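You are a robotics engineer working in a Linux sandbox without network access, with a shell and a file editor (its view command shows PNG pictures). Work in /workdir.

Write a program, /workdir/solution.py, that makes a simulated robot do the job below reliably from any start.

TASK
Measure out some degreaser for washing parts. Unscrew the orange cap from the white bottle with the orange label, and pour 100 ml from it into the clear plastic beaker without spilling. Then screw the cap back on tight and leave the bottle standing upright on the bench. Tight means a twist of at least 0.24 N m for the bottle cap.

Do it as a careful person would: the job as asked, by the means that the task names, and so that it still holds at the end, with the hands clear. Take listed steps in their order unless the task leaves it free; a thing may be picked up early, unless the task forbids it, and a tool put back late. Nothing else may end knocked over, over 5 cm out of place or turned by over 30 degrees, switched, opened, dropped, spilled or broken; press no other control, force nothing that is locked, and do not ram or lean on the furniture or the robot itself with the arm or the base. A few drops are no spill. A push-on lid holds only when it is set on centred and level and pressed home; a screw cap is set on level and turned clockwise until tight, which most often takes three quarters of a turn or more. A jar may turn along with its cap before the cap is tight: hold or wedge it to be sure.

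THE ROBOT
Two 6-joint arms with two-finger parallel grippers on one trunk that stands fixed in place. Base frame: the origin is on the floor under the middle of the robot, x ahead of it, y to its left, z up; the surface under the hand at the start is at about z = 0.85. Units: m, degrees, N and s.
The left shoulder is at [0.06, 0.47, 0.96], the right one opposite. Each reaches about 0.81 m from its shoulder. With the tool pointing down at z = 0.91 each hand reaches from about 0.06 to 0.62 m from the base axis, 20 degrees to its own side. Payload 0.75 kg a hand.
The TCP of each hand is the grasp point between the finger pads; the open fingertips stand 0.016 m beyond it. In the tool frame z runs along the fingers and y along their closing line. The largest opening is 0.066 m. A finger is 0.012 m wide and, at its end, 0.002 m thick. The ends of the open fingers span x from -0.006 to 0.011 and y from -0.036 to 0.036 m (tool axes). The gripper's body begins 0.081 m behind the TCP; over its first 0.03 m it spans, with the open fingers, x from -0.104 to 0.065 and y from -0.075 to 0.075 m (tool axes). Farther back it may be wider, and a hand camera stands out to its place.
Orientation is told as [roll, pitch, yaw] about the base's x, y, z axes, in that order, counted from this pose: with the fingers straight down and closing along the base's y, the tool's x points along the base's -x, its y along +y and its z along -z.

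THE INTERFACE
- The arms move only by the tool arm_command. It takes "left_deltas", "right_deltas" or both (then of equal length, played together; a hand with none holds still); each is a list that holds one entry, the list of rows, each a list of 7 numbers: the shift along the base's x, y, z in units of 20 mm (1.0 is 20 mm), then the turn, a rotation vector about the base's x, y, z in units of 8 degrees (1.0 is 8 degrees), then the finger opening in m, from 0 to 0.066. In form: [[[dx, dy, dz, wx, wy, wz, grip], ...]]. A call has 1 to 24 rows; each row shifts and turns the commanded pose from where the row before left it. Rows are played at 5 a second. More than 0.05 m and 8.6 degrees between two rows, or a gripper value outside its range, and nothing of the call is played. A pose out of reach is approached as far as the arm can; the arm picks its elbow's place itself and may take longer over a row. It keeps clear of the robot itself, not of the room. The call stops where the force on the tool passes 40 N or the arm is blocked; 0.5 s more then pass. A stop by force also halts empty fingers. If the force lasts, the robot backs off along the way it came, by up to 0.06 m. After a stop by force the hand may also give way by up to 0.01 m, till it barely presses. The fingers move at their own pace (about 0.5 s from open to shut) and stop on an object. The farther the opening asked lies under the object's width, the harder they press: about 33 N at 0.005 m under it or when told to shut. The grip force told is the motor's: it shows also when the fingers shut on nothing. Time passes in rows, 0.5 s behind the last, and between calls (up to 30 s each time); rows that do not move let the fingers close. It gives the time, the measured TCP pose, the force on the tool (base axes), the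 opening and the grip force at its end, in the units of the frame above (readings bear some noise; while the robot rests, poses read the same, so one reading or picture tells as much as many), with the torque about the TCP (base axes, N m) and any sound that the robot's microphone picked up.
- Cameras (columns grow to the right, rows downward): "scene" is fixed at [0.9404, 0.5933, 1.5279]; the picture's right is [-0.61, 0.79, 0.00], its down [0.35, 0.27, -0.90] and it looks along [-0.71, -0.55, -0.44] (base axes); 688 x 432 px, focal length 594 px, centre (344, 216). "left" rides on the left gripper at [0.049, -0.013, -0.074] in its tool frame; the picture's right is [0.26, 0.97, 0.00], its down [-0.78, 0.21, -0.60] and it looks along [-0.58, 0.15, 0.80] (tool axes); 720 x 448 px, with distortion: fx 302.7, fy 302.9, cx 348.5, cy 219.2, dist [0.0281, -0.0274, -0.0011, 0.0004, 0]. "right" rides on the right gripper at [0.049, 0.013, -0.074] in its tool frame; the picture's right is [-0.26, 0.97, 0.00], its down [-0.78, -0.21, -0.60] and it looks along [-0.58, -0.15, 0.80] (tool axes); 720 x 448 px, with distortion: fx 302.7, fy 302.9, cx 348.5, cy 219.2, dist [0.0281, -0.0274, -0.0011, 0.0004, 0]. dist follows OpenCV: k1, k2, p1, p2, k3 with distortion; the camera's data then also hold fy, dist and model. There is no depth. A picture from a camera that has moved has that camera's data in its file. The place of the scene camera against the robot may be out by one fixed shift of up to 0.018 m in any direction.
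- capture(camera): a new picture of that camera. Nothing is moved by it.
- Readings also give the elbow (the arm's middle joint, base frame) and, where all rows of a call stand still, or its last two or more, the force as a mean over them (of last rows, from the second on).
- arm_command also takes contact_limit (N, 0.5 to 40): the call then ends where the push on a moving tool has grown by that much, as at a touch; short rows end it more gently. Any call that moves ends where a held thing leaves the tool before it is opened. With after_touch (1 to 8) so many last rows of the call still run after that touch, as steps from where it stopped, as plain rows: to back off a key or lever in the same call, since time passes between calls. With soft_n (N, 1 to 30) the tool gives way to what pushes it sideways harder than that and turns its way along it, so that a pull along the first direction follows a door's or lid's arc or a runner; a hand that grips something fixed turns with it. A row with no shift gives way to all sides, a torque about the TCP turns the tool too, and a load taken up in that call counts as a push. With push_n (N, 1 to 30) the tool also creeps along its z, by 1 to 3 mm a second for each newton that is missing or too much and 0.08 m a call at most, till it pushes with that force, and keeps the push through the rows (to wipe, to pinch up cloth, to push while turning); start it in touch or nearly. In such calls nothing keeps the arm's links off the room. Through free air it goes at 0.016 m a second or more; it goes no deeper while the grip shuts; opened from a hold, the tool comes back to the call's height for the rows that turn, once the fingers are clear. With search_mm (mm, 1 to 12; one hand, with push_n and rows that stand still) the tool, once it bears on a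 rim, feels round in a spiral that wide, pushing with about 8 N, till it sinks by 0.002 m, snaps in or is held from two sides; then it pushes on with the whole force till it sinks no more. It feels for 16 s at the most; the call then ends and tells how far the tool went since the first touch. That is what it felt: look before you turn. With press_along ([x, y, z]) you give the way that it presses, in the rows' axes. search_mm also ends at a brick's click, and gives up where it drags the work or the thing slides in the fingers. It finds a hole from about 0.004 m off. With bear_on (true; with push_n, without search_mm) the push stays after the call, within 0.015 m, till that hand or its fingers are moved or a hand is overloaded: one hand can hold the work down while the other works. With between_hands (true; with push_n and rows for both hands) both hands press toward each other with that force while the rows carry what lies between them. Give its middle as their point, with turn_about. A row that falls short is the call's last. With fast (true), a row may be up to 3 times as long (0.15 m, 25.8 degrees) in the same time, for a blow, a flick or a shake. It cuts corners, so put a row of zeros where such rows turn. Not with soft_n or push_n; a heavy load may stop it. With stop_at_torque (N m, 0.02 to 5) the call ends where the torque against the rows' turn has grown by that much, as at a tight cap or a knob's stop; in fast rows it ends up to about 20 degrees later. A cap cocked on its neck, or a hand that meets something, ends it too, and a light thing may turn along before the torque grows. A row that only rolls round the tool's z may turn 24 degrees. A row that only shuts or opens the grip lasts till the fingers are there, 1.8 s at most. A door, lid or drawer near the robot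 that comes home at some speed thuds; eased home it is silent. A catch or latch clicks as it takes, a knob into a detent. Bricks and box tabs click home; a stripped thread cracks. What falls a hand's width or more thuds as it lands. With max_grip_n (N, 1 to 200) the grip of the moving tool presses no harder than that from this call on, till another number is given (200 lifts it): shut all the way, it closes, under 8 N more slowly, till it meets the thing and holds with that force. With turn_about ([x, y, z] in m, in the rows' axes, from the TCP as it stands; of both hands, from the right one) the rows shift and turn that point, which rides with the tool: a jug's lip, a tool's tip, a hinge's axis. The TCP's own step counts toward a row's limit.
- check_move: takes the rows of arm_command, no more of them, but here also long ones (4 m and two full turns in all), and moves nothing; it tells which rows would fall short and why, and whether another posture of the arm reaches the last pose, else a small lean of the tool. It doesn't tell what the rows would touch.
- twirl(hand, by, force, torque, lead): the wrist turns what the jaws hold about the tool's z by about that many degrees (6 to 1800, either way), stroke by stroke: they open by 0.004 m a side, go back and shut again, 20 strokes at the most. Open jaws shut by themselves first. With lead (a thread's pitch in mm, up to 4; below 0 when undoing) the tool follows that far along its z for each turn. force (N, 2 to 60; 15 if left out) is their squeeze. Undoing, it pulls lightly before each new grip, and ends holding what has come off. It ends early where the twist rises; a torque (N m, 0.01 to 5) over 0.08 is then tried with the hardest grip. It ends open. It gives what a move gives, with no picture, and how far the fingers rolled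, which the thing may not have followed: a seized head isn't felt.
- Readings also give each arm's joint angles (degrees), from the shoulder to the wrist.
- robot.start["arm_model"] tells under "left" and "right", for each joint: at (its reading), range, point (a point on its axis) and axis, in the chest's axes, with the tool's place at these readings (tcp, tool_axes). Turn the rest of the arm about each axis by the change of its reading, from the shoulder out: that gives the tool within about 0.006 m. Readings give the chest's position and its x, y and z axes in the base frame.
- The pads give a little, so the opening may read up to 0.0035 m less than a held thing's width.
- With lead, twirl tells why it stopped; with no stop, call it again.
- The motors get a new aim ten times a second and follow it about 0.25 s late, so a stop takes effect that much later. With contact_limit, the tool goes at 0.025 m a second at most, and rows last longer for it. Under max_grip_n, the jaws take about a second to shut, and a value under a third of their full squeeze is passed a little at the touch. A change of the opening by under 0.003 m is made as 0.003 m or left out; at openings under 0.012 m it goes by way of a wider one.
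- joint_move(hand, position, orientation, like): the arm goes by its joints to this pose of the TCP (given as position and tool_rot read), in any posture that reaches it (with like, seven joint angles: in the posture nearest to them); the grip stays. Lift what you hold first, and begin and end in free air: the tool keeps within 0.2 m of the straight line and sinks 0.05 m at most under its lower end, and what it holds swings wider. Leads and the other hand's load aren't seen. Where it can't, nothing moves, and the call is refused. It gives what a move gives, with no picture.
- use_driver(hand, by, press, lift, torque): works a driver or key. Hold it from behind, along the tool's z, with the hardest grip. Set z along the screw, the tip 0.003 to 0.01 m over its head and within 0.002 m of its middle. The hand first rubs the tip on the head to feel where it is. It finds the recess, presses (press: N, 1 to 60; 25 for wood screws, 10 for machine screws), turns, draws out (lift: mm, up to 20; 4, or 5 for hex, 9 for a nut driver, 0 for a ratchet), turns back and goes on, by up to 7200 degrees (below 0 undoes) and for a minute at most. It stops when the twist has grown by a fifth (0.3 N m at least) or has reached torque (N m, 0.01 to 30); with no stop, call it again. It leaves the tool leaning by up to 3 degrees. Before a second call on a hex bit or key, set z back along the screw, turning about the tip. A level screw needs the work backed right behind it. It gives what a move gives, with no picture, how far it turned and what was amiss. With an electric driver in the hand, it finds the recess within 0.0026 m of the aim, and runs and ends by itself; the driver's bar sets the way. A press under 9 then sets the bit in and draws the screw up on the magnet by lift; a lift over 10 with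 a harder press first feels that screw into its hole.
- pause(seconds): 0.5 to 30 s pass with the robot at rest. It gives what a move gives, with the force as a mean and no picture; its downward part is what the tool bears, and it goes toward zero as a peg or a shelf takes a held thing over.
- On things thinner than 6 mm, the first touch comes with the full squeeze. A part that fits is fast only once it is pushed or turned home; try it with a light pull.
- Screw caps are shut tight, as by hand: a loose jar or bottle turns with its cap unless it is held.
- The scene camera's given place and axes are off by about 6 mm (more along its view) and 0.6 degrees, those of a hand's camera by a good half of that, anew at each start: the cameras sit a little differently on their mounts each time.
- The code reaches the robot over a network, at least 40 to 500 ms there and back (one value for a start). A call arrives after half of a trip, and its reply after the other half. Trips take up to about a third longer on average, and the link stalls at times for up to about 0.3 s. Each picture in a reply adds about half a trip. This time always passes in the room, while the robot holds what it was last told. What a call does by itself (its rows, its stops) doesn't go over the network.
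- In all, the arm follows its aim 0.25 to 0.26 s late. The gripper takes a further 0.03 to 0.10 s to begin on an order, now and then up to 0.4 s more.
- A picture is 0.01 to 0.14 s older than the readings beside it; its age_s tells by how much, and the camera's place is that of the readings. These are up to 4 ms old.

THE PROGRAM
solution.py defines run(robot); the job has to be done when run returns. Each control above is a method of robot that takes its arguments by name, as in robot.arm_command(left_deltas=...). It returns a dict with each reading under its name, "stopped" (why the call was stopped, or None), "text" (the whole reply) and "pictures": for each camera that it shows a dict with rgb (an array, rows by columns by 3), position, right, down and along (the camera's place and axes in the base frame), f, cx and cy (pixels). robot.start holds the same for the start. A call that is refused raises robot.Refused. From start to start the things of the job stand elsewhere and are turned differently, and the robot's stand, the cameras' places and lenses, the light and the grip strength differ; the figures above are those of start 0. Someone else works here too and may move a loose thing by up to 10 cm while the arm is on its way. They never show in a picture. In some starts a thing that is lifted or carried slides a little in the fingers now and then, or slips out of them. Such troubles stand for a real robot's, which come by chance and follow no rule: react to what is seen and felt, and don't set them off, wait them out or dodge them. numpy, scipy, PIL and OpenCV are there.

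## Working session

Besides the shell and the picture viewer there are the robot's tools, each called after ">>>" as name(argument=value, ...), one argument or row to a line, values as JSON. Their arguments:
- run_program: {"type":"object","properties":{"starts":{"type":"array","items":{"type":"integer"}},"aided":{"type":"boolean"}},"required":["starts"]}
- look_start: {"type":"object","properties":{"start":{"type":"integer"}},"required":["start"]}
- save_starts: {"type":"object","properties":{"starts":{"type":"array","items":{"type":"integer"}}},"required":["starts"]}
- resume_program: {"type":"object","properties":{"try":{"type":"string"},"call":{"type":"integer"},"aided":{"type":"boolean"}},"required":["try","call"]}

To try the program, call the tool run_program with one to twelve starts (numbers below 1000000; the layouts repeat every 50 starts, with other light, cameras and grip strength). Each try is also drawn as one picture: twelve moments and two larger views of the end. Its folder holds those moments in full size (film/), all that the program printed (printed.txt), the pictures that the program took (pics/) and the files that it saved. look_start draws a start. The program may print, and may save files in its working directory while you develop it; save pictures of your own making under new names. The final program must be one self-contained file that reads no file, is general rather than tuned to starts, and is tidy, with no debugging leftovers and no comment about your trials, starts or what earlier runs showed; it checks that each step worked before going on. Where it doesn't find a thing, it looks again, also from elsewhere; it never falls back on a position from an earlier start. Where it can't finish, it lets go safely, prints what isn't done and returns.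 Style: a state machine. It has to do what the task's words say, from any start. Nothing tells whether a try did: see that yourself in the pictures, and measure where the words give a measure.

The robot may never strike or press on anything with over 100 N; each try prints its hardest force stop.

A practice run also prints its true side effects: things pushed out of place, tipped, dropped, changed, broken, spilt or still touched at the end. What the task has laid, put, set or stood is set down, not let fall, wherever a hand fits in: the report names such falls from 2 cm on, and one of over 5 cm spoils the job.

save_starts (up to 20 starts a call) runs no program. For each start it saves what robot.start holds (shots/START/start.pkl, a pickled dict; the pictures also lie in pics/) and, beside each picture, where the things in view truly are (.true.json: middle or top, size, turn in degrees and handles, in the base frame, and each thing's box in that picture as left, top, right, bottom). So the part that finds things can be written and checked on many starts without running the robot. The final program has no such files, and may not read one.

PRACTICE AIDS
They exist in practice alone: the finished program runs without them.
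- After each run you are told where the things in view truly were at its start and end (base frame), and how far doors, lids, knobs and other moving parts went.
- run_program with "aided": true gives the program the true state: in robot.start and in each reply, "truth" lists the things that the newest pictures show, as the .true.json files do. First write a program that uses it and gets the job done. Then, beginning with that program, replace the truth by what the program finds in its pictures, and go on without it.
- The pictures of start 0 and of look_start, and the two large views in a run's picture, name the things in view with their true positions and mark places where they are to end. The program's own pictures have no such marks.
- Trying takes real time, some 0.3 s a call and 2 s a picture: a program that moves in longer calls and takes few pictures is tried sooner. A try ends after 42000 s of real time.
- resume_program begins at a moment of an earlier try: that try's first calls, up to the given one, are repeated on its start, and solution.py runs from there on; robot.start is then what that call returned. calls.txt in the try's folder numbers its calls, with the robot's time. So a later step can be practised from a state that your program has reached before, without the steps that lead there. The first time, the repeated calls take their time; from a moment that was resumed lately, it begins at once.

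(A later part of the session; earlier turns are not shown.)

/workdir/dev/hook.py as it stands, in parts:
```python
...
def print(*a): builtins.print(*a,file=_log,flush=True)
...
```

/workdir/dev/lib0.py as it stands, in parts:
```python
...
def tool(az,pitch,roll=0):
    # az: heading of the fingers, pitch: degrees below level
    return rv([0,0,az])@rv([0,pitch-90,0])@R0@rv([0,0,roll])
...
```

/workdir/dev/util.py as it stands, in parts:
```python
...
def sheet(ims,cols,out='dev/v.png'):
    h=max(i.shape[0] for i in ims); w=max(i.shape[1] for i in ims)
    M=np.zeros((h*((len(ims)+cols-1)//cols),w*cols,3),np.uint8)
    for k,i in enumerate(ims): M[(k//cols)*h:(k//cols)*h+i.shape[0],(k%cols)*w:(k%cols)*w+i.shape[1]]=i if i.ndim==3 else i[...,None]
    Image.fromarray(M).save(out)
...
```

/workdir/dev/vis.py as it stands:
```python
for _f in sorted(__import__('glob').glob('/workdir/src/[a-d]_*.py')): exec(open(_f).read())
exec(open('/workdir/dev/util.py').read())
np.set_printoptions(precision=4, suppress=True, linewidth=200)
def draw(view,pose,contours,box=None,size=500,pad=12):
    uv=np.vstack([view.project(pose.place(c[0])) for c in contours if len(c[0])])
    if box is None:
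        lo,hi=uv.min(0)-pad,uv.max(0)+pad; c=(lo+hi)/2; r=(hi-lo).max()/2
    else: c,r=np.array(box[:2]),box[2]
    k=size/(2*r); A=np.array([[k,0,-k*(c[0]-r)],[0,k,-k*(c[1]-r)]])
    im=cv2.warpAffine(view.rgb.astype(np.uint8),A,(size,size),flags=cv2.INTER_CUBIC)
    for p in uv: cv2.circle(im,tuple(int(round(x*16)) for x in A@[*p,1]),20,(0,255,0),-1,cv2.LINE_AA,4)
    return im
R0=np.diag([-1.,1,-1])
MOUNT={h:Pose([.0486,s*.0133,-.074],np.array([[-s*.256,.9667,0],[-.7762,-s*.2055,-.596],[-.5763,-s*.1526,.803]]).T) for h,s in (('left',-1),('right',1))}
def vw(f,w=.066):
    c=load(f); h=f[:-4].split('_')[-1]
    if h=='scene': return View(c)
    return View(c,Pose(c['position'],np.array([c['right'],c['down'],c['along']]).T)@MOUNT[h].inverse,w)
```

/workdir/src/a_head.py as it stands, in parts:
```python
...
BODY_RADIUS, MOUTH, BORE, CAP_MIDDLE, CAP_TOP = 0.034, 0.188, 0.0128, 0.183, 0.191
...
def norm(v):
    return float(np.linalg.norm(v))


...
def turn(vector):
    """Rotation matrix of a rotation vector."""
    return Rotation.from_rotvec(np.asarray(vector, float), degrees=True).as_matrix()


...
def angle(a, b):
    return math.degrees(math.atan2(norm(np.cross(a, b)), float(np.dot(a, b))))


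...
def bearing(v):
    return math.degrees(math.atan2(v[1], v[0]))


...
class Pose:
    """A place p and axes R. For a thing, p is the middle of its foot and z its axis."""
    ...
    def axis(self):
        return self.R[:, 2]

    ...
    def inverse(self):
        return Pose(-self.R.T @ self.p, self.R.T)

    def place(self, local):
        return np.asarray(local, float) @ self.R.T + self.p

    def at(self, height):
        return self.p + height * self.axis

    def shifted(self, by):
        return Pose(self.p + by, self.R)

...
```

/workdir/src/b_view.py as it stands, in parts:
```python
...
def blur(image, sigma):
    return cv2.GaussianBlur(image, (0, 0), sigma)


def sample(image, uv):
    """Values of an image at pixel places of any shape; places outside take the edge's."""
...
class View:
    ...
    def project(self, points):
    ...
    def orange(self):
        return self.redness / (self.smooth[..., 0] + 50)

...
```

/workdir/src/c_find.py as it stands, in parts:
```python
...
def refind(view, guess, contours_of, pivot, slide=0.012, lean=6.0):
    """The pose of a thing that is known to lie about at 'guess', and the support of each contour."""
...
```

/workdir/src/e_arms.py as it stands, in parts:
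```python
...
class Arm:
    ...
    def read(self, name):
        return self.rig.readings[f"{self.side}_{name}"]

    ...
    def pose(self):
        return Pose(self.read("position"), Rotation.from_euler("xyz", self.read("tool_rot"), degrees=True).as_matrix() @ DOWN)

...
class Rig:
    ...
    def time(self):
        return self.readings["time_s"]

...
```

```bash
cd /workdir && for s in 1 3 6 7 8 9; do echo "start $s"; grep -E "check_hold|set_down" runs/039_start$s/log.txt | sed 's/right p=/p=/; s/ q=\[[^]]*\]//; s/ cap=.*//' | cut -c1-190; echo "   rim z: $(grep gauge runs/039_start$s/log.txt | sed 's/.*rim=\[ *\([-0-9.]*\) *\([-0-9.]*\) *\([-0-9.]*\).*/\3/' | cut -c3-6 | tr '\n' ' ')"; done
```

```text
start 1
[39 t=50.7] check_hold held=[-3.4424  0.4924  1.8753] ax=[-1.     -0.0048 -0.0064] p=[0.4285 0.1368 0.95  ] aim-p=[-0.  2. 14.] w=0.0632 tle=[0.439, 0.112, 0.944]/0/-83
[48 t=62.1] check_hold held=[-3.5102  0.4466  1.9533] ax=[-0.9998 -0.0039 -0.0188] p=[0.3575 0.1911 0.9775] aim-p=[-1. -2. 48.] w=0.0632 tle=[0.371, 0.174, 0.981]/4/-56
[63 t=78.6] check_hold held=[11.6159 -0.2283  6.6894] ax=[-0.9986  0.0357 -0.0399] p=[0.3579 0.1872 0.9374] aim-p=[ 2.  1. 10.] w=0.0632 tle=[0.376, 0.174, 0.944]/0/-55
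[63 t=78.6] set_down [0.3757 0.1896 0.8228] [-0.1258  0.0248  0.9917] tle=[0.376, 0.174, 0.944]/0/-55
[119 t=152.5] check_hold held=[11.2048 -1.0734 10.1764] ax=[-1.      0.0085  0.0029] p=[0.3488 0.1675 1.0879] aim-p=[-2. -7. 53.] w=0.0632 tle=[0.366, 0.154, 1.092]/3/-54
[132 t=174.3] check_hold held=[ 8.4114 -2.9846 10.7058] ax=[-0.9995  0.0168 -0.0279] p=[ 0.3975 -0.1489  1.0162] aim-p=[2. 1. 9.] w=0.0632 tle=[0.404, -0.182, 1.014]/56/-114
[210 t=269.9] check_hold held=[ 4.4499 -0.8434  9.7726] ax=[-0.9958 -0.043   0.081 ] p=[0.3551 0.1844 1.0397] aim-p=[-1.  1. 20.] w=0.063 tle=[0.373, 0.171, 1.045]/1/-55
[218 t=281.2] check_hold held=[13.202  -3.1215 10.7981] ax=[-0.9944 -0.087   0.0598] p=[0.3578 0.1829 0.9374] aim-p=[ 0.  2. 12.] w=0.0636 tle=[0.386, 0.179, 0.945]/3/-64
[218 t=281.2] set_down [0.3802 0.1934 0.8232] [-0.1084 -0.0273  0.9937] tle=[0.386, 0.179, 0.945]/3/-64
   rim z: 9287 9298 929 9296 9296 9296 9296 9296 9296 9296 9296 9298 929 929 929 929 929 9266 927 9272 9272 9272 9268 9268 9268 9268 9268 9268 
start 3
[28 t=36.4] check_hold held=[-2.8742 -0.3974  1.1199] ax=[-0.9999  0.0027 -0.015 ] p=[0.5003 0.0402 0.9514] aim-p=[-1.  1.  3.] w=0.0631 tle=[0.497, 0.041, 0.944]/0/-64
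[38 t=49.5] check_hold held=[-2.6307 -0.5888  1.8227] ax=[-0.9987  0.0061 -0.0498] p=[0.3854 0.1514 0.9764] aim-p=[-0.  1. 13.] w=0.0631 tle=[0.382, 0.152, 0.969]/3/-51
[48 t=61.1] check_hold held=[-4.473  -1.2244  4.6086] ax=[-0.9994  0.0157 -0.0314] p=[0.3844 0.1497 0.9513] aim-p=[-0.  1.  3.] w=0.0631 tle=[0.382, 0.151, 0.944]/0/-51
[48 t=61.1] set_down [0.3884 0.1528 0.8516] [-0.0024  0.0003  1.    ] tle=[0.382, 0.151, 0.944]/0/-51
[87 t=113.0] check_hold held=[-2.816  -0.5568  3.6979] ax=[-0.9986  0.0045 -0.0533] p=[0.3661 0.1233 1.0999] aim-p=[-1. -9. 42.] w=0.0631 tle=[0.365, 0.123, 1.092]/2/-50
[101 t=137.5] check_hold held=[-3.9324 -0.7455  3.4458] ax=[-0.9991 -0.0039 -0.0416] p=[ 0.5038 -0.3332  1.0384] aim-p=[3. 1. 8.] w=0.0631 tle=[0.501, -0.342, 1.035]/59/-130
   rim z: 9429 941 9439 9432 9438 9434 9431 943 9428 9425 9429 9424 943 9433 9422 9425 9425 9429 9426 9424 9423 9421 9422 9415 9409 9409 9409 
start 6
[37 t=57.0] check_hold held=[-0.5661  0.2632  0.7029] ax=[-1.      0.0016  0.0008] p=[0.463  0.0078 0.9523] aim-p=[-1. -0.  4.] w=0.0625 tle=[0.463, 0.0, 0.944]/0/153
[47 t=73.2] check_hold held=[-0.0593  0.6453  1.2768] ax=[-0.9998  0.0024 -0.0186] p=[0.3702 0.1602 0.9745] aim-p=[-2.  0. 18.] w=0.0625 tle=[0.371, 0.156, 0.967]/2/180
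[58 t=87.8] check_hold held=[-5.1363  0.5704  2.4055] ax=[-1.      0.0053  0.0044] p=[0.3693 0.1597 0.9454] aim-p=[-1. -1.  9.] w=0.0631 tle=[0.371, 0.156, 0.944]/0/180
[58 t=87.8] set_down [0.3777 0.154  0.847 ] [-0.0753  0.0809  0.9939] tle=[0.371, 0.156, 0.944]/0/180
[122 t=185.0] check_hold held=[-6.6275  0.0452  2.0834] ax=[-0.9997 -0.0034 -0.0239] p=[0.3551 0.1343 1.0996] aim-p=[ -4. -11.  44.] w=0.0629 tle=[0.357, 0.13, 1.097]/2/180
[134 t=210.2] check_hold held=[-7.9514 -0.7802  1.296 ] ax=[-0.9988  0.0115 -0.0466] p=[ 0.3579 -0.3091  1.042 ] aim-p=[-2. -2.  1.] w=0.0629 tle=[0.354, -0.322, 1.041]/51/140
[223 t=364.3] check_hold held=[-6.7845 -0.1774  1.759 ] ax=[-0.9998 -0.0036 -0.0191] p=[0.3653 0.1625 1.0519] aim-p=[ 2. -3. 15.] w=0.0627 tle=[0.367, 0.158, 1.05]/3/179
[233 t=380.0] check_hold held=[-7.3085 -7.4501 -4.1333] ax=[-0.9998 -0.0108 -0.0157] p=[0.3715 0.1587 0.9397] aim-p=[-0. -1.  7.] w=0.0631 tle=[0.374, 0.155, 0.944]/0/177
[233 t=380.0] set_down [0.3827 0.144  0.8446] [-0.078   0.0749  0.9941] tle=[0.374, 0.155, 0.944]/0/177
   rim z: 9308 9312 9299 9303 9298 9295 9294 9294 9301 9289 9286 9283 9279 9282 9279 9279 9278 927 9264 9265 9266 9268 9268 9268 9268 9268 9268 9268 9268 9268 
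start 7
[36 t=38.3] check_hold held=[ 0.4155 -0.5625  1.4411] ax=[-0.9999 -0.0092 -0.0101] p=[0.4631 0.0922 0.9622] aim-p=[ 2. -1.  6.] w=0.0622 tle=[0.476, 0.085, 0.944]/0/73
[45 t=47.6] check_hold held=[ 0.735  -0.2922  1.7519] ax=[-0.9996 -0.0051 -0.0266] p=[0.3564 0.1633 0.9882] aim-p=[-2. -3. 49.] w=0.0622 tle=[0.374, 0.155, 0.974]/3/106
[61 t=61.0] check_hold held=[-1.3318 -0.5968  5.0193] ax=[-0.9998  0.0029  0.0207] p=[0.352  0.1611 0.9572] aim-p=[-0.  1.  9.] w=0.0634 tle=[0.372, 0.155, 0.944]/0/105
[61 t=61.0] set_down [0.3632 0.1642 0.8552] [-0.0774  0.007   0.997 ] tle=[0.372, 0.155, 0.944]/0/105
[97 t=102.7] check_hold held=[-1.6795 -0.6318  5.4279] ax=[-1.      0.0021 -0.0002] p=[0.3376 0.1365 1.1118] aim-p=[ -2. -12.  45.] w=0.0634 tle=[0.355, 0.13, 1.099]/1/107
[108 t=119.3] check_hold held=[-1.9641 -1.3598  4.6951] ax=[-1.      0.0002  0.0016] p=[ 0.5008 -0.1265  1.0496] aim-p=[-3. -5. 30.] w=0.0634 tle=[0.512, -0.145, 1.034]/55/28
   rim z: 9507 9487 9488 9491 949 9489 9488 9488 949 9485 9483 9481 9483 9483 9487 948 9479 9478 9477 9477 9478 9479 9478 9476 9476 9476 9476 9476 9476 9476 9476 
start 8
[41 t=44.1] check_hold held=[-1.5442 -0.2383  1.1952] ax=[-0.9996 -0.0067 -0.0262] p=[ 0.4744 -0.012   0.9553] aim-p=[ 2. -1. 13.] w=0.0628 tle=[0.487, -0.033, 0.944]/0/-136
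[51 t=56.1] check_hold held=[-5.5602 -0.6604  1.1746] ax=[-0.9996 -0.0049 -0.0287] p=[0.3744 0.1585 0.9744] aim-p=[ 0.  1. 13.] w=0.0625 tle=[0.392, 0.143, 0.965]/1/-108
[60 t=64.5] check_hold held=[-12.8791   0.0813   6.1566] ax=[-0.9999 -0.0071 -0.0117] p=[0.3724 0.1596 0.9508] aim-p=[1. 1. 7.] w=0.063 tle=[0.392, 0.145, 0.944]/0/-107
[60 t=64.5] set_down [0.3756 0.1682 0.8598] [ 0.0023 -0.0362  0.9993] tle=[0.392, 0.145, 0.944]/0/-107
[97 t=109.5] check_hold held=[-7.025  -0.917  -1.4132] ax=[-0.9978  0.007  -0.0664] p=[0.3582 0.1354 1.1038] aim-p=[-3. -9. 46.] w=0.0617 tle=[0.371, 0.121, 1.096]/0/-102
[110 t=129.5] check_hold held=[-6.7042  0.6315 -4.2736] ax=[-0.9916 -0.0071 -0.129 ] p=[ 0.4128 -0.2967  1.0455] aim-p=[1. 4. 5.] w=0.06 tle=[0.41, -0.327, 1.038]/60/-154
   rim z: 9447 9469 9466 9451 9458 9456 9452 945 9449 9446 9446 9449 945 9451 9446 9452 945 9447 9448 9446 9447 9447 9447 
start 9
[28 t=37.2] check_hold held=[-4.1251 -0.1367  2.7996] ax=[-0.9999  0.0102 -0.0009] p=[0.4213 0.1361 0.9586] aim-p=[-1.  0.  5.] w=0.063 tle=[0.425, 0.137, 0.944]/0/-125
[39 t=49.7] check_hold held=[-4.7724 -0.3109  2.5784] ax=[-0.9996  0.011  -0.0255] p=[0.3772 0.1359 0.9814] aim-p=[-3. -2. 46.] w=0.063 tle=[0.381, 0.137, 0.967]/2/-122
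[55 t=67.0] check_hold held=[ 0.7567 -0.5602  8.1532] ax=[-0.9997  0.0238  0.0069] p=[0.3766 0.1342 0.9598] aim-p=[-0.  1.  3.] w=0.0646 tle=[0.384, 0.14, 0.944]/0/-120
[55 t=67.0] set_down [0.3862 0.1434 0.8556] [-0.042  -0.0275  0.9987] tle=[0.384, 0.14, 0.944]/0/-120
[106 t=132.4] check_hold held=[-1.2092 -0.7408  8.9954] ax=[-0.9985  0.0272 -0.0468] p=[0.3629 0.1105 1.1146] aim-p=[ -5. -10.  44.] w=0.0646 tle=[0.369, 0.116, 1.099]/1/-119
[120 t=155.9] check_hold held=[-6.0408 -0.14    9.3537] ax=[-0.9992  0.0267 -0.0302] p=[ 0.5154 -0.3049  1.0477] aim-p=[-0.  1.  9.] w=0.0646 tle=[0.525, -0.313, 1.037]/59/175
   rim z: 9486 9486 9485 9472 9468 9467 9463 9462 9457 9457 9456 9454 9455 9451 9451 9451 9453 9452 9454 9451 9453 9453 9453 9453 
```

```bash
cd /workdir && cat > /tmp/q3.py <<'E'
exec(open('dev/vis.py').read())
import time
def hold(view,guess,contours_of):
    out=[]
    for slide in (0,.012,.024,.036):
        pose,(top,white,*_)=refind(view,guess.shifted(-slide*guess.axis),contours_of,.104+slide,.007,9)
        h=view.tool.inverse@pose
        out.append(f"[{top:.2f}/{len(contours_of(view,pose)[0][0]):2d} {white:.2f} h={-h.p@h.axis*1000:.0f} ax={h.axis[1]:.2f},{h.axis[2]:.2f}]")
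    return ' '.join(out)
held=Pose([.104,0,0],turn([0,-90,0]))
for s in (2,1,6,8,9):
    log=open(f'runs/039_start{s}/log.txt').read(); n=log.count('check_hold')
    fs=sorted(glob.glob(f'runs/039_start{s}/pics/*right.png'))
    if 'SETBACK' in log: fs=fs[:-1]
    for k,f in enumerate(fs[-n:]):
        v=vw(f,.063); t=time.time()
        print(s,f[-13:-10],hold(v,v.tool@held,closed_bottle if k<3 else open_bottle),f'{time.time()-t:.1f}s')
E
python /tmp/q3.py
```

```text
2 034 [0.99/27 0.87 h=100 ax=0.00,-0.00] [1.00/27 0.54 h=101 ax=0.00,-0.00] [0.47/28 0.12 h=120 ax=0.01,0.00] [0.08/35 0.54 h=136 ax=0.02,-0.05] 0.6s
2 047 [0.01/28 0.52 h=110 ax=0.13,0.02] [0.09/26 0.32 h=115 ax=-0.01,0.07] [0.11/32 0.49 h=129 ax=0.08,0.08] [0.96/34 0.63 h=133 ax=0.16,0.03] 0.6s
2 059 [0.04/22 0.28 h=104 ax=0.04,0.07] [0.05/29 0.34 h=116 ax=-0.01,0.01] [0.05/32 0.29 h=130 ax=0.05,0.07] [0.05/36 0.39 h=142 ax=-0.00,-0.05] 0.6s
1 046 [0.99/22 0.84 h=100 ax=-0.00,-0.01] [0.43/31 0.46 h=112 ax=0.03,-0.10] [0.21/32 0.61 h=128 ax=-0.03,0.03] [0.24/34 0.61 h=139 ax=-0.02,0.01] 0.6s
1 056 [0.97/22 0.90 h=100 ax=-0.00,-0.02] [0.42/32 0.48 h=116 ax=0.02,-0.10] [0.27/32 0.62 h=131 ax=-0.03,0.02] [0.25/33 0.67 h=137 ax=-0.04,0.03] 0.5s
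1 075 [0.96/22 0.83 h=97 ax=0.00,0.04] [0.96/22 0.84 h=97 ax=0.00,0.04] [0.30/36 0.38 h=125 ax=-0.01,-0.15] [0.21/34 0.61 h=140 ax=0.01,0.03] 0.6s
1 141 [0.00/ 0 0.44 h=101 ax=0.10,0.06] [0.00/ 7 0.59 h=117 ax=0.02,-0.00] [0.00/ 7 0.72 h=119 ax=0.01,0.00] [0.19/12 0.56 h=143 ax=0.07,-0.08] 0.9s
1 156 [0.00/ 0 0.24 h=104 ax=0.09,0.03] [0.00/ 8 0.76 h=122 ax=0.00,0.00] [0.00/10 0.49 h=136 ax=0.01,0.03] [0.00/10 0.73 h=138 ax=0.01,-0.02] 0.6s
1 241 [0.00/ 6 0.48 h=107 ax=-0.05,-0.11] [0.00/ 0 0.74 h=107 ax=-0.05,0.09] [0.00/ 7 0.42 h=123 ax=-0.03,-0.02] [0.00/11 0.61 h=142 ax=0.05,-0.04] 0.5s
1 250 [0.00/ 6 0.58 h=100 ax=0.11,-0.03] [0.00/ 9 0.51 h=122 ax=0.01,-0.09] [0.00/ 9 0.45 h=124 ax=-0.00,-0.03] [0.00/ 9 0.56 h=138 ax=-0.03,0.11] 0.6s
6 045 [0.94/27 0.70 h=103 ax=0.00,-0.01] [0.80/26 0.61 h=107 ax=-0.02,0.01] [0.04/34 0.57 h=124 ax=0.06,-0.08] [0.01/35 0.67 h=142 ax=0.00,0.00] 0.6s
6 057 [0.94/27 0.61 h=102 ax=0.01,-0.01] [0.93/26 0.52 h=105 ax=0.01,0.00] [0.01/34 0.74 h=133 ax=-0.01,0.00] [0.02/35 0.77 h=145 ax=-0.01,-0.00] 0.6s
6 071 [0.94/22 0.54 h=96 ax=-0.01,0.03] [0.71/24 0.26 h=106 ax=-0.00,0.02] [0.02/32 0.70 h=124 ax=-0.01,0.02] [0.01/35 0.73 h=143 ax=-0.01,0.02] 0.6s
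6 147 [0.00/ 2 0.20 h=107 ax=0.06,-0.00] [0.00/ 7 0.73 h=112 ax=0.01,-0.04] [0.00/ 8 0.69 h=119 ax=-0.00,-0.02] [0.01/12 0.67 h=146 ax=-0.01,-0.02] 0.5s
6 161 [0.00/ 0 0.68 h=96 ax=0.03,0.15] [0.00/ 8 0.52 h=119 ax=-0.00,-0.02] [0.00/10 0.56 h=131 ax=-0.00,-0.02] [0.02/12 0.55 h=145 ax=-0.00,-0.03] 0.5s
6 259 [0.00/ 0 0.63 h=104 ax=0.01,0.01] [0.00/ 7 0.74 h=116 ax=-0.01,-0.01] [0.00/ 9 0.48 h=121 ax=0.02,-0.05] [0.01/12 0.80 h=143 ax=-0.01,-0.01] 0.5s
6 270 [0.00/ 2 0.60 h=100 ax=0.03,-0.05] [0.00/ 0 0.57 h=105 ax=0.02,0.12] [0.00/ 8 0.75 h=121 ax=-0.02,0.00] [0.00/10 0.76 h=138 ax=-0.02,0.01] 0.5s
8 047 [0.88/29 0.83 h=105 ax=-0.01,-0.03] [0.67/27 0.47 h=110 ax=0.01,-0.00] [0.40/35 0.26 h=127 ax=-0.06,-0.15] [0.06/35 0.75 h=141 ax=-0.00,-0.01] 0.6s
8 059 [0.90/27 0.48 h=106 ax=0.01,-0.00] [0.75/27 0.57 h=107 ax=0.01,-0.00] [0.35/36 0.33 h=126 ax=-0.00,-0.16] [0.07/29 0.49 h=142 ax=0.07,0.19] 0.6s
8 069 [0.91/27 0.85 h=99 ax=0.00,0.01] [0.91/27 0.90 h=99 ax=0.01,0.01] [0.38/29 0.18 h=122 ax=-0.01,0.00] [0.06/37 0.37 h=140 ax=0.02,-0.10] 0.6s
8 113 [0.00/ 0 0.63 h=100 ax=0.03,0.03] [0.00/ 9 0.69 h=123 ax=-0.01,-0.04] [0.00/11 0.39 h=133 ax=-0.05,-0.15] [0.15/12 0.54 h=143 ax=0.02,-0.09] 0.5s
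8 129 [0.00/ 9 0.77 h=116 ax=-0.00,-0.14] [0.00/ 8 0.56 h=118 ax=-0.07,-0.04] [0.00/10 0.84 h=127 ax=-0.00,-0.13] [0.12/12 0.67 h=143 ax=-0.01,-0.13] 0.5s
9 033 [0.95/28 0.70 h=106 ax=0.00,0.00] [0.94/28 0.70 h=107 ax=0.00,0.00] [0.90/28 0.33 h=111 ax=0.00,0.01] [0.02/36 0.66 h=143 ax=0.00,-0.00] 0.6s
9 046 [0.89/29 0.73 h=106 ax=0.00,-0.03] [0.90/27 0.40 h=111 ax=0.02,-0.00] [0.40/35 0.21 h=124 ax=0.08,-0.11] [0.17/35 0.52 h=146 ax=-0.04,0.02] 0.6s
9 065 [0.92/27 0.42 h=108 ax=0.04,0.07] [0.88/30 0.89 h=107 ax=0.01,0.03] [0.88/30 0.82 h=108 ax=0.01,0.03] [0.34/37 0.35 h=135 ax=0.07,-0.12] 0.6s
9 125 [0.00/ 5 0.37 h=113 ax=0.08,0.03] [0.00/ 8 0.57 h=119 ax=-0.00,-0.06] [0.00/ 6 0.51 h=121 ax=0.04,0.03] [0.00/10 0.40 h=143 ax=-0.04,0.02] 0.6s
9 142 [0.00/ 0 0.35 h=105 ax=-0.06,0.09] [0.00/ 8 0.39 h=119 ax=0.02,-0.04] [0.00/ 0 0.33 h=125 ax=-0.09,0.11] [0.00/11 0.26 h=149 ax=0.01,0.03] 0.5s
```

```bash
cd /workdir && cat > /tmp/q3.py <<'E'
exec(open('dev/vis.py').read())
def skin(view,pose):
    around=np.radians(bearing(pose.inverse.place(view.eye))+np.arange(-45,46,1.5))
    points=np.stack(np.broadcast_arrays(BODY_RADIUS*np.cos(around),BODY_RADIUS*np.sin(around),np.arange(.058,.126,.001)[:,None]),-1)
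    return blur(np.clip(sample(view.orange,view.project(pose.place(points))),0,.2),1.5)
held=Pose([.104,0,0],turn([0,-90,0]))
ims=[]
for s in (2,1,3,6,7,8,9):
    log=open(f'runs/039_start{s}/log.txt').read(); n=log.count('check_hold')
    fs=sorted(glob.glob(f'runs/039_start{s}/pics/*right.png'))
    if 'SETBACK' in log: fs=fs[:-1]
    S=[skin(v,v.tool@held) for v in (vw(f,.063) for f in fs[-n:])]; out=[]
    for k in range(1,len(S)):
        ref=S[0 if k<3 else 2][36:,8:-8]
        m=cv2.matchTemplate(np.pad(S[k],((0,6),(0,0)),'edge'),ref,cv2.TM_CCOEFF_NORMED); i,j=np.unravel_index(m.argmax(),m.shape)
        out.append(f'{36-i:3d},{j-8:2d} {m.max():.2f}/{m[33:40].max():.2f}')
    print(s,f'{S[0][36:,8:-8].std():.3f}',' | '.join(out))
    ims+=[cv2.resize((x[::-1]*1270).astype(np.uint8),None,fx=2,fy=2) for x in S]+[np.zeros((4,4),np.uint8)]*(7-len(S))
sheet(ims,7)
E
python /tmp/q3.py
```

```text
2 0.071  25,-2 0.79/-0.18 |  24,-2 0.79/-0.16
1 0.064   0,-2 0.85/0.85 |   4,-5 0.77/0.77 |   1, 0 0.96/0.96 |   1, 1 0.72/0.72 |   1, 0 0.99/0.99 |  28, 0 0.53/0.24
3 0.049   1,-1 0.93/0.93 |   3,-1 0.94/0.94 |   1, 0 0.99/0.99 |   1, 1 0.67/0.67
6 0.040   0, 0 1.00/1.00 |  -4, 1 0.98/0.97 |  -1, 0 0.99/0.99 |   0, 0 0.98/0.98 |  -1,-1 0.99/0.99 |  -3,-1 0.96/0.96
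7 0.005   0, 1 1.00/1.00 |  36,-7 0.98/0.94 |  -1, 0 0.95/0.95 |  -1, 0 0.95/0.95
8 0.071   0,-3 0.89/0.89 |   0,-2 0.85/0.85 |  -3, 1 0.94/0.94 |  -6,-6 0.76/0.60
9 0.070   0,-1 0.97/0.97 |   6,-1 0.92/0.81 |  -1, 0 0.94/0.94 |  -1, 0 0.92/0.92
```

View /workdir/dev/v.png

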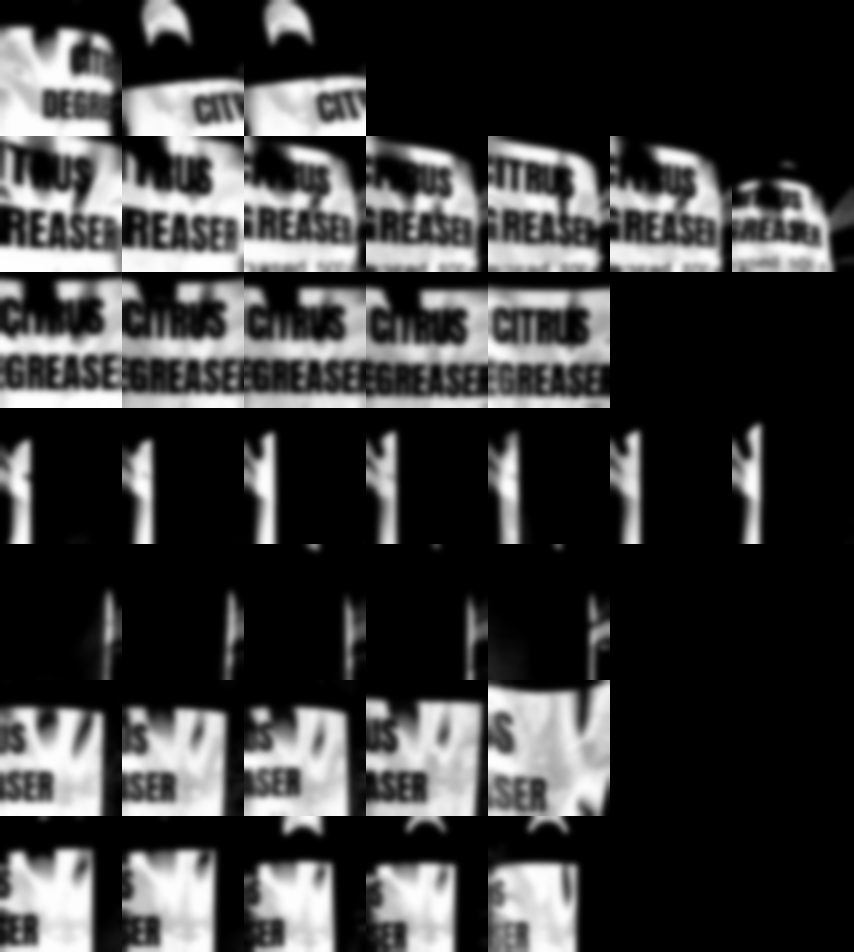

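```bash
cd /workdir && cat >> /tmp/q3.py <<'E'
print()
for s in (2,1,3,6,7,8,9):
    log=open(f'runs/039_start{s}/log.txt').read(); n=log.count('check_hold')
    fs=sorted(glob.glob(f'runs/039_start{s}/pics/*right.png'))
    if 'SETBACK' in log: fs=fs[:-1]
    S=[skin(v,v.tool@held) for v in (vw(f,.063) for f in fs[-n:])]; out=[]
    for k in range(1,len(S)):
        ref=S[0 if k<3 else 2]; c=ref[6:-6,8:-8]
        out.append(cv2.matchTemplate(S[k],c,cv2.TM_SQDIFF).min()/c.size/(c.var()+.0012))
    print(s,np.round(out,2))
print('cap')
for s in (1,6,8,9):
    st=sorted(glob.glob(f'runs/039_start{s}/state_*.txt'),key=lambda f:int(f.split('_')[-1][:-4]))
    D=[eval(open(f).read()) for f in st]; cap=[d for d in D if d['tag']=='carry'][0]['job']['cap']; out=[]
    fs=[f for f in sorted(glob.glob(f'runs/039_start{s}/pics/*left.png'))]
    for f in fs:
        v=vw(f,.032); v.hidden[:]=0
        if v.orange[230:300,300:380].mean()<.1: continue
        p,(a,)=refind(v,v.tool@cap,loose_cap,CAP_MIDDLE,.003,1.); q,(b,)=refind(v,v.tool@cap,loose_cap,CAP_MIDDLE,.012,20.)
        out.append((a,b,angle(q.axis,(v.tool@cap).axis),norm(q.at(CAP_MIDDLE)-p.at(CAP_MIDDLE))*1000))
    out=np.array(out); print(s,len(out),'min',out.min(0),'med',np.median(out,0),'max',out.max(0))
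E
python /tmp/q3.py | tail -13
```

```text
6 0.040   0, 0 1.00/1.00 |  -4, 1 0.98/0.97 |  -1, 0 0.99/0.99 |   0, 0 0.98/0.98 |  -1,-1 0.99/0.99 |  -3,-1 0.96/0.96
7 0.005   0, 1 1.00/1.00 |  36,-7 0.98/0.94 |  -1, 0 0.95/0.95 |  -1, 0 0.95/0.95
8 0.071   0,-3 0.89/0.89 |   0,-2 0.85/0.85 |  -3, 1 0.94/0.94 |  -6,-6 0.76/0.60
9 0.070   0,-1 0.97/0.97 |   6,-1 0.92/0.81 |  -1, 0 0.94/0.94 |  -1, 0 0.92/0.92

2 [1.44 1.45]
1 [0.14 0.49 0.06 0.31 0.02 0.93]
3 [0.09 0.09 0.04 0.41]
6 [0.01 0.03 0.03 0.02 0.03 0.03]
7 [0.01 0.01 0.   0.02]
8 [0.16 0.24 0.28 0.75]
9 [0.04 0.1  0.02 0.09]
capTraceback (most recent call last):
  File "/tmp/q3.py", line 40, in <module>
    out=np.array(out); print(s,len(out),'min',out.min(0),'med',np.median(out,0),'max',out.max(0))
                                              ~~~~~~~^^^
    return umr_minimum(a, axis, None, out, keepdims, initial, where)
ValueError: zero-size array to reduction operation minimum which has no identity
```

```bash
cd /workdir; ls; wc -l src/*; cat dev/mk.sh; cat src/a_head.py src/b_view.py
```

```text
dev
pics
runs
shots
solution.py
src
start0
  113 src/a_head.py
  257 src/b_view.py
  169 src/c_find.py
   27 src/d_level.py
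  200 src/e_arms.py
  120 src/f_plan.py
  502 src/g_job.py
 1388 total
#!/bin/bash
cat /workdir/src/*.py "$@" > /workdir/solution.py
"""Pour 100 ml of degreaser from the capped bottle into the beaker, then close the bottle.

The right hand holds and tips the bottle. The left hand works the cap, and its camera
watches the level. The arms' readings are some degrees off, so every fine move is made
from what the camera of a hand sees. Lengths are in m, angles in degrees, volumes in ml.
"""
import math
from collections import Counter
from functools import cache, cached_property

import cv2
import numpy as np
from scipy.ndimage import gaussian_filter1d
from scipy.optimize import least_squares
from scipy.spatial.transform import Rotation

UP = np.array([0.0, 0.0, 1.0])
BENCH = 0.85
DOSE = 100.0

# The things are solids of revolution: (height over the foot, radius).
BODY = ((0.0, 0.0308), (0.004, 0.0338), (0.126, 0.0338), (0.132, 0.0328), (0.163, 0.0156))
RING = ((0.1707, 0.0166), (0.1727, 0.0166))
NECK = ((0.1727, 0.014), (0.188, 0.014))
CAP = ((0.175, 0.017), (0.190, 0.017), (0.191, 0.016))
BODY_RADIUS, MOUTH, BORE, CAP_MIDDLE, CAP_TOP = 0.034, 0.188, 0.0128, 0.183, 0.191
BEAKER = ((0.004, 0.043), (0.090, 0.0435))
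BEAKER_TOP = ((0.082, 0.046), (0.090, 0.046))
RIM, RIM_RADIUS = 0.089, 0.042


class Setback(Exception):
    """A step did not work."""


# ---------------------------------------------------------------- geometry

def norm(v):
    return float(np.linalg.norm(v))


def unit(v):
    return np.asarray(v, float) / norm(v)


def turn(vector):
    """Rotation matrix of a rotation vector."""
    return Rotation.from_rotvec(np.asarray(vector, float), degrees=True).as_matrix()


def turn_of(matrix):
    return Rotation.from_matrix(matrix).as_rotvec(degrees=True)


def swing(a, b):
    """The least rotation that takes direction a to direction b."""
    axis = np.cross(a, b)
    return turn(axis / max(norm(axis), 1e-9) * angle(a, b))


def angle(a, b):
    return math.degrees(math.atan2(norm(np.cross(a, b)), float(np.dot(a, b))))


def heading(degrees):
    return np.array([math.cos(math.radians(degrees)), math.sin(math.radians(degrees)), 0.0])


def bearing(v):
    return math.degrees(math.atan2(v[1], v[0]))


def circle(height, radius, count=48):
    a = np.linspace(0, 2 * np.pi, count, endpoint=False)
    return np.c_[radius * np.cos(a), radius * np.sin(a), np.full(count, height)]


def finger(side, width):
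    """The corners of a finger in the tool's frame."""
    sections = ((0.016, 0.006, 0.003), (-0.030, 0.016, 0.024), (-0.062, 0.024, 0.045))
    return np.array([(x, side * (width / 2 + y), z) for z, half, thick in sections for x in (-half, half) for y in (0, thick)])


class Pose:
    """A place p and axes R. For a thing, p is the middle of its foot and z its axis."""

    def __init__(self, p, R=None):
        self.p = np.array(p, float)
        self.R = np.eye(3) if R is None else np.array(R, float)

    def __matmul__(self, other):
        return Pose(self.place(other.p), self.R @ other.R)

    @property
    def axis(self):
        return self.R[:, 2]

    @property
    def inverse(self):
        return Pose(-self.R.T @ self.p, self.R.T)

    def place(self, local):
        return np.asarray(local, float) @ self.R.T + self.p

    def at(self, height):
        return self.p + height * self.axis

    def shifted(self, by):
        return Pose(self.p + by, self.R)

    def turned(self, rotation, about=None):
        about = self.p if about is None else about
        return Pose(about + rotation @ (self.p - about), rotation @ self.R)


# ---------------------------------------------------------------- pictures

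def blur(image, sigma):
    return cv2.GaussianBlur(image, (0, 0), sigma)


def sample(image, uv):
    """Values of an image at pixel places of any shape; places outside take the edge's."""
    flat = np.nan_to_num(uv.reshape(-1, 2)).astype(np.float32)
    rows = -(-len(flat) // 1024)
    grid = np.resize(flat, (rows, 1024, 2))
    values = cv2.remap(image, grid, None, cv2.INTER_LINEAR, borderMode=cv2.BORDER_REPLICATE)
    return values.reshape(-1, *image.shape[2:])[:len(flat)].reshape(uv.shape[:-1] + image.shape[2:])


class View:
    """A picture with its camera. Pixels where 'hidden' is set tell nothing."""

    def __init__(self, picture, tool=None, width=0.0):
        self.rgb = picture["rgb"][..., :3].astype(np.float32)
        self.eye = np.array(picture["position"], float)
        self.axes = np.array([picture[k] for k in ("right", "down", "along")], float)
        self.focal = np.array([picture["f"], picture.get("fy", picture["f"])], float)
        self.centre = np.array([picture["cx"], picture["cy"]], float) - 0.5
        self.dist = np.array(picture.get("dist", np.zeros(5)), float)
        self.hidden = np.zeros(self.rgb.shape[:2], np.float32)
        self.tool, self.on_hand = tool, tool is not None
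        self.doubt = 0.06 if self.on_hand else 0.01
        if self.on_hand:
            for side in (1, -1):
                self.hide(tool.place(finger(side, width)), 7)

    def pinhole(self, points):
        c = (np.asarray(points) - self.eye) @ self.axes.T
        return c[..., :2] / np.maximum(c[..., 2:], 1e-3)

    def project(self, points):
        xy = self.pinhole(points)
        x, y = np.moveaxis(xy / np.maximum(np.linalg.norm(xy, axis=-1, keepdims=True) / 4, 1), -1, 0)
        k1, k2, p1, p2, k3 = self.dist
        r = np.minimum(x * x + y * y, 2.2)
        gain = 1 + r * (k1 + r * (k2 + r * k3))
        bent = np.stack([x * gain + 2 * p1 * x * y + p2 * (r + 2 * x * x),
                         y * gain + p1 * (r + 2 * y * y) + 2 * p2 * x * y], -1)
        return bent * self.focal + self.centre

    def rays(self, uv):
        flat = (np.reshape(uv, (-1, 1, 2)) - self.centre) / self.focal
        xy = cv2.undistortPoints(flat, np.eye(3), self.dist)[:, 0]
        rays = np.c_[xy, np.ones(len(xy))] @ self.axes
        return rays / np.linalg.norm(rays, axis=1, keepdims=True)

    def shows(self, uv, margin=2):
        rows, columns = self.hidden.shape
        inside = ((uv >= margin) & (uv <= np.array([columns, rows]) - 1 - margin)).all(-1)
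        return inside & (sample(self.hidden, uv) < 0.5)

    def hide(self, points, margin=3):
        """Marks the convex outline of these points as hidden."""
        hull = cv2.convexHull(np.round(self.project(points)).astype(np.int32))
        cv2.fillConvexPoly(self.hidden, hull, 1.0)
        cv2.polylines(self.hidden, [hull], True, 1.0, 2 * margin)

    @cached_property
    def smooth(self):
        return blur(self.rgb, 0.7)

    @cached_property
    def redness(self):
        """High on the cap, ring and label; nil or less on the bench, on white and on black."""
        red, green, blue = np.moveaxis(self.smooth, 2, 0)
        return red - green - 0.9 * np.maximum(green - blue, 0)

    @cached_property
    def orange(self):
        return self.redness / (self.smooth[..., 0] + 50)

    @cached_property
    def bright(self):
        return self.smooth.max(2)

    @cached_property
    def pale(self):
        """The log of the weakest colour: high on white things, low on the bench."""
        return np.log(self.smooth.min(2) + 20)

    @cached_property
    def tones(self):
        return np.dstack([np.log(self.smooth + 30), 2.5 * self.orange])


# ---------------------------------------------------------------- fitting outlines
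# A contour is (points in the thing's frame, their outward normals in the picture, cue).
# A cue tells how much the picture looks like that contour along the normals.

def across(image, uv, normal, steps, width=1):
    tangent = normal[:, ::-1] * [1, -1]
    line = uv[:, None] + steps[None, :, None] * normal[:, None]
    return np.mean([sample(image, line + k * tangent[:, None]) for k in range(-width, width + 1)], 0)


def orange_edge(view, uv, normal, steps):
    light = sample(view.smooth, uv - 2 * normal)[:, :1] + 50
    return (across(view.redness, uv, normal, steps - 1.2) - across(view.redness, uv, normal, steps + 1.2)) / (0.1 * light)


def any_edge(view, uv, normal, steps):
    step = across(view.tones, uv, normal, steps - 1.2, 3) - across(view.tones, uv, normal, steps + 1.2, 3)
    return np.linalg.norm(step, axis=-1) / 0.25


def dark_inside(view, uv, normal, steps):
    return (across(view.bright, uv, normal, steps + 1, 2) - across(view.bright, uv, normal, steps - 1, 2)) / 40


def dim_inside(view, uv, normal, steps):
    red = view.tones[..., 0].copy()
    return (across(red, uv, normal, steps + 1.2, 4) - across(red, uv, normal, steps - 1.2, 4)) / 0.13


def white_line(view, uv, normal, steps):
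    sides = np.maximum(across(view.pale, uv, normal, steps - 3, 2), across(view.pale, uv, normal, steps + 3, 2))
    return (across(view.pale, uv, normal, steps, 2) - sides) / 0.3


@cache
def surface(profile):
    heights, radii = np.array(profile).T
    levels = np.union1d(heights, np.arange(heights[0], heights[-1], 0.012))
    return np.vstack([circle(level, np.interp(level, heights, radii), 72) for level in levels])


def silhouette(view, pose, profile):
    """The corners of a convex part's outline, in order, in the thing's frame."""
    local = surface(profile)
    xy = view.pinhole(pose.place(local))
    near = np.linalg.norm(xy, axis=1) < 2
    if near.sum() < 3:
        return local[:3]
    return local[near][cv2.convexHull((xy[near] * 1000).astype(np.float32), returnPoints=False)[:, 0]]


def outline(view, pose, profile, cue, count=64, behind=()):
    """The outline of a convex part, less what falls within the parts that 'behind' lists."""
    corners = silhouette(view, pose, profile)
    corners = np.vstack([corners, corners[0]])
    run = np.r_[0, np.cumsum(np.linalg.norm(np.diff(view.project(pose.place(corners)), axis=0), axis=1))] + 1e-9
    places = np.linspace(0, run[-1], count, endpoint=False)

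    def along(where):
        return np.column_stack([np.interp(where % run[-1], run, corners[:, k]) for k in range(3)])

    points = along(places)
    tangent = view.project(pose.place(along(places + 1.5))) - view.project(pose.place(along(places - 1.5)))
    return trimmed(view, pose, (points, normals(view.project(pose.place(points)), tangent), cue), behind)


def hoop(view, pose, height, radius, cue, count=64, behind=()):
    """A circle round the thing's axis."""
    points = circle(height, radius, count)
    uv = view.project(pose.place(points))
    return trimmed(view, pose, (points, normals(uv, np.roll(uv, 1, 0) - np.roll(uv, -1, 0)), cue), behind)


def normals(uv, tangent, inside=None):
    normal = tangent[:, ::-1] * [1, -1] / np.maximum(np.linalg.norm(tangent, axis=1, keepdims=True), 1e-9)
    return normal * np.sign(((uv - (uv.mean(0) if inside is None else inside)) * normal).sum())


def trimmed(view, pose, contour, profiles):
    points, normal, cue = contour
    uv = view.project(pose.place(points))
    keep = view.shows(uv)
    for profile in profiles:
        hull = view.project(pose.place(silhouette(view, pose, profile))).astype(np.float32)
        keep &= np.array([cv2.pointPolygonTest(hull, (float(u), float(v)), True) < -1.5 for u, v in uv])
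    return points[keep], normal[keep], cue


def trace(view, pose, contours, reach):
    """For each contour point: where its cue peaks within reach pixels, and how surely."""
    steps = np.arange(-reach, reach + 0.01, 0.5)
    rows = []
    for points, normal, cue in contours:
        if len(points):
            uv = view.project(pose.place(points))
            response = cue(view, uv, normal, steps)
            best = np.clip((response * (1 - 0.3 * (steps / reach) ** 2)).argmax(1), 1, len(steps) - 2)
            before, peak, after = (response[np.arange(len(uv)), best + k] for k in (-1, 0, 1))
            offset = steps[best] + 0.5 * np.clip((after - before) / np.maximum(4 * peak - 2 * before - 2 * after, 1e-6), -1, 1)
            rows.append(np.c_[points, normal, uv + offset[:, None] * normal, offset, np.clip(peak, 0, 1)])
    rows = np.vstack(rows) if rows else np.zeros((0, 9))
    return rows[:, :3], rows[:, 3:5], rows[:, 5:7], rows[:, 7], rows[:, 8]


def support(view, pose, contours):
    """The share of the contours that the picture bears out."""
    *_, offset, sure = trace(view, pose, contours, 3)
    return float(np.mean((abs(offset) < 1.5) * sure)) if len(sure) >= 12 else 0.0


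def fit(view, pose, contours_of, pivot, reaches, slack=0.05, rise=0.05, lean=0.0, prior=None):
    """Moves a thing's pose till its contours lie on the picture's.

    slack, rise and lean tell how far the point at height 'pivot' may be off the prior's
    sideways and upward, and its axis off the prior's direction.
    """
    prior = pose if prior is None else prior
    for reach in reaches:
        points, normal, target, _, sure = trace(view, pose, contours_of(pose), reach)
        if len(points) < 8:
            break
        scale = max(0.6, reach / 4)

        def moved(x, start=pose):
            tilt = start.R @ [x[3], x[4], 0] if lean else np.zeros(3)
            return start.turned(turn(tilt), start.at(pivot)).shifted(x[:3] / 1000)

        def misfit(x):
            trial = moved(x)
            miss = ((view.project(trial.place(points)) - target) * normal).sum(1) / scale
            drift = (trial.at(pivot) - prior.at(pivot)) / [slack, slack, rise]
            tilt = np.degrees(trial.axis - prior.axis) / lean if lean else x[3:]
            return np.r_[0.6 * sure * np.sign(miss) * np.sqrt(np.log1p(miss ** 2)), drift, tilt]

        pose = moved(least_squares(misfit, np.zeros(5), diff_step=None, max_nfev=12).x)
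    return pose


def best_of(view, contours, trials, count=1):
    """The trial poses at which the picture bears the contours out best, give or take two pixels."""
    places, axes = np.array([t.p for t in trials]), np.array([t.R for t in trials])
    score = np.zeros(len(trials))
    for points, normal, cue in contours:
        if len(points):
            uv = view.project(np.einsum("nij,mj->nmi", axes, points) + places[:, None]).reshape(-1, 2)
            response = cue(view, uv, np.tile(normal, (len(trials), 1)), np.array([-1.5, 0, 1.5])).max(1)
            score += (np.clip(response, 0, 1) * view.shows(uv)).reshape(len(trials), -1).mean(1)
    return [trials[k] for k in np.argsort(-score)[:count]]


def leaned(pose, pivot, most, step):
    """The pose, leaned every way about the point at height 'pivot'."""
    steps = np.arange(-most, most + 0.01, step)
    return [pose.turned(turn(pose.R @ [a, b, 0]), pose.at(pivot))
            for a in steps for b in steps if math.hypot(a, b) <= most + step / 2]


def slid(view, pose, pivot, most):
    """The pose, shifted every way across the line of sight, in steps of a few pixels."""
    sight = pose.at(pivot) - view.eye
    side = unit(np.cross(sight, view.axes[1]))
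    down = unit(np.cross(sight, side))
    steps = np.arange(-most, most + 1e-6, max(2.5 * norm(sight) / view.focal[0], most / 20))
    return [pose.shifted(a * side + b * down) for a in steps for b in steps]
```

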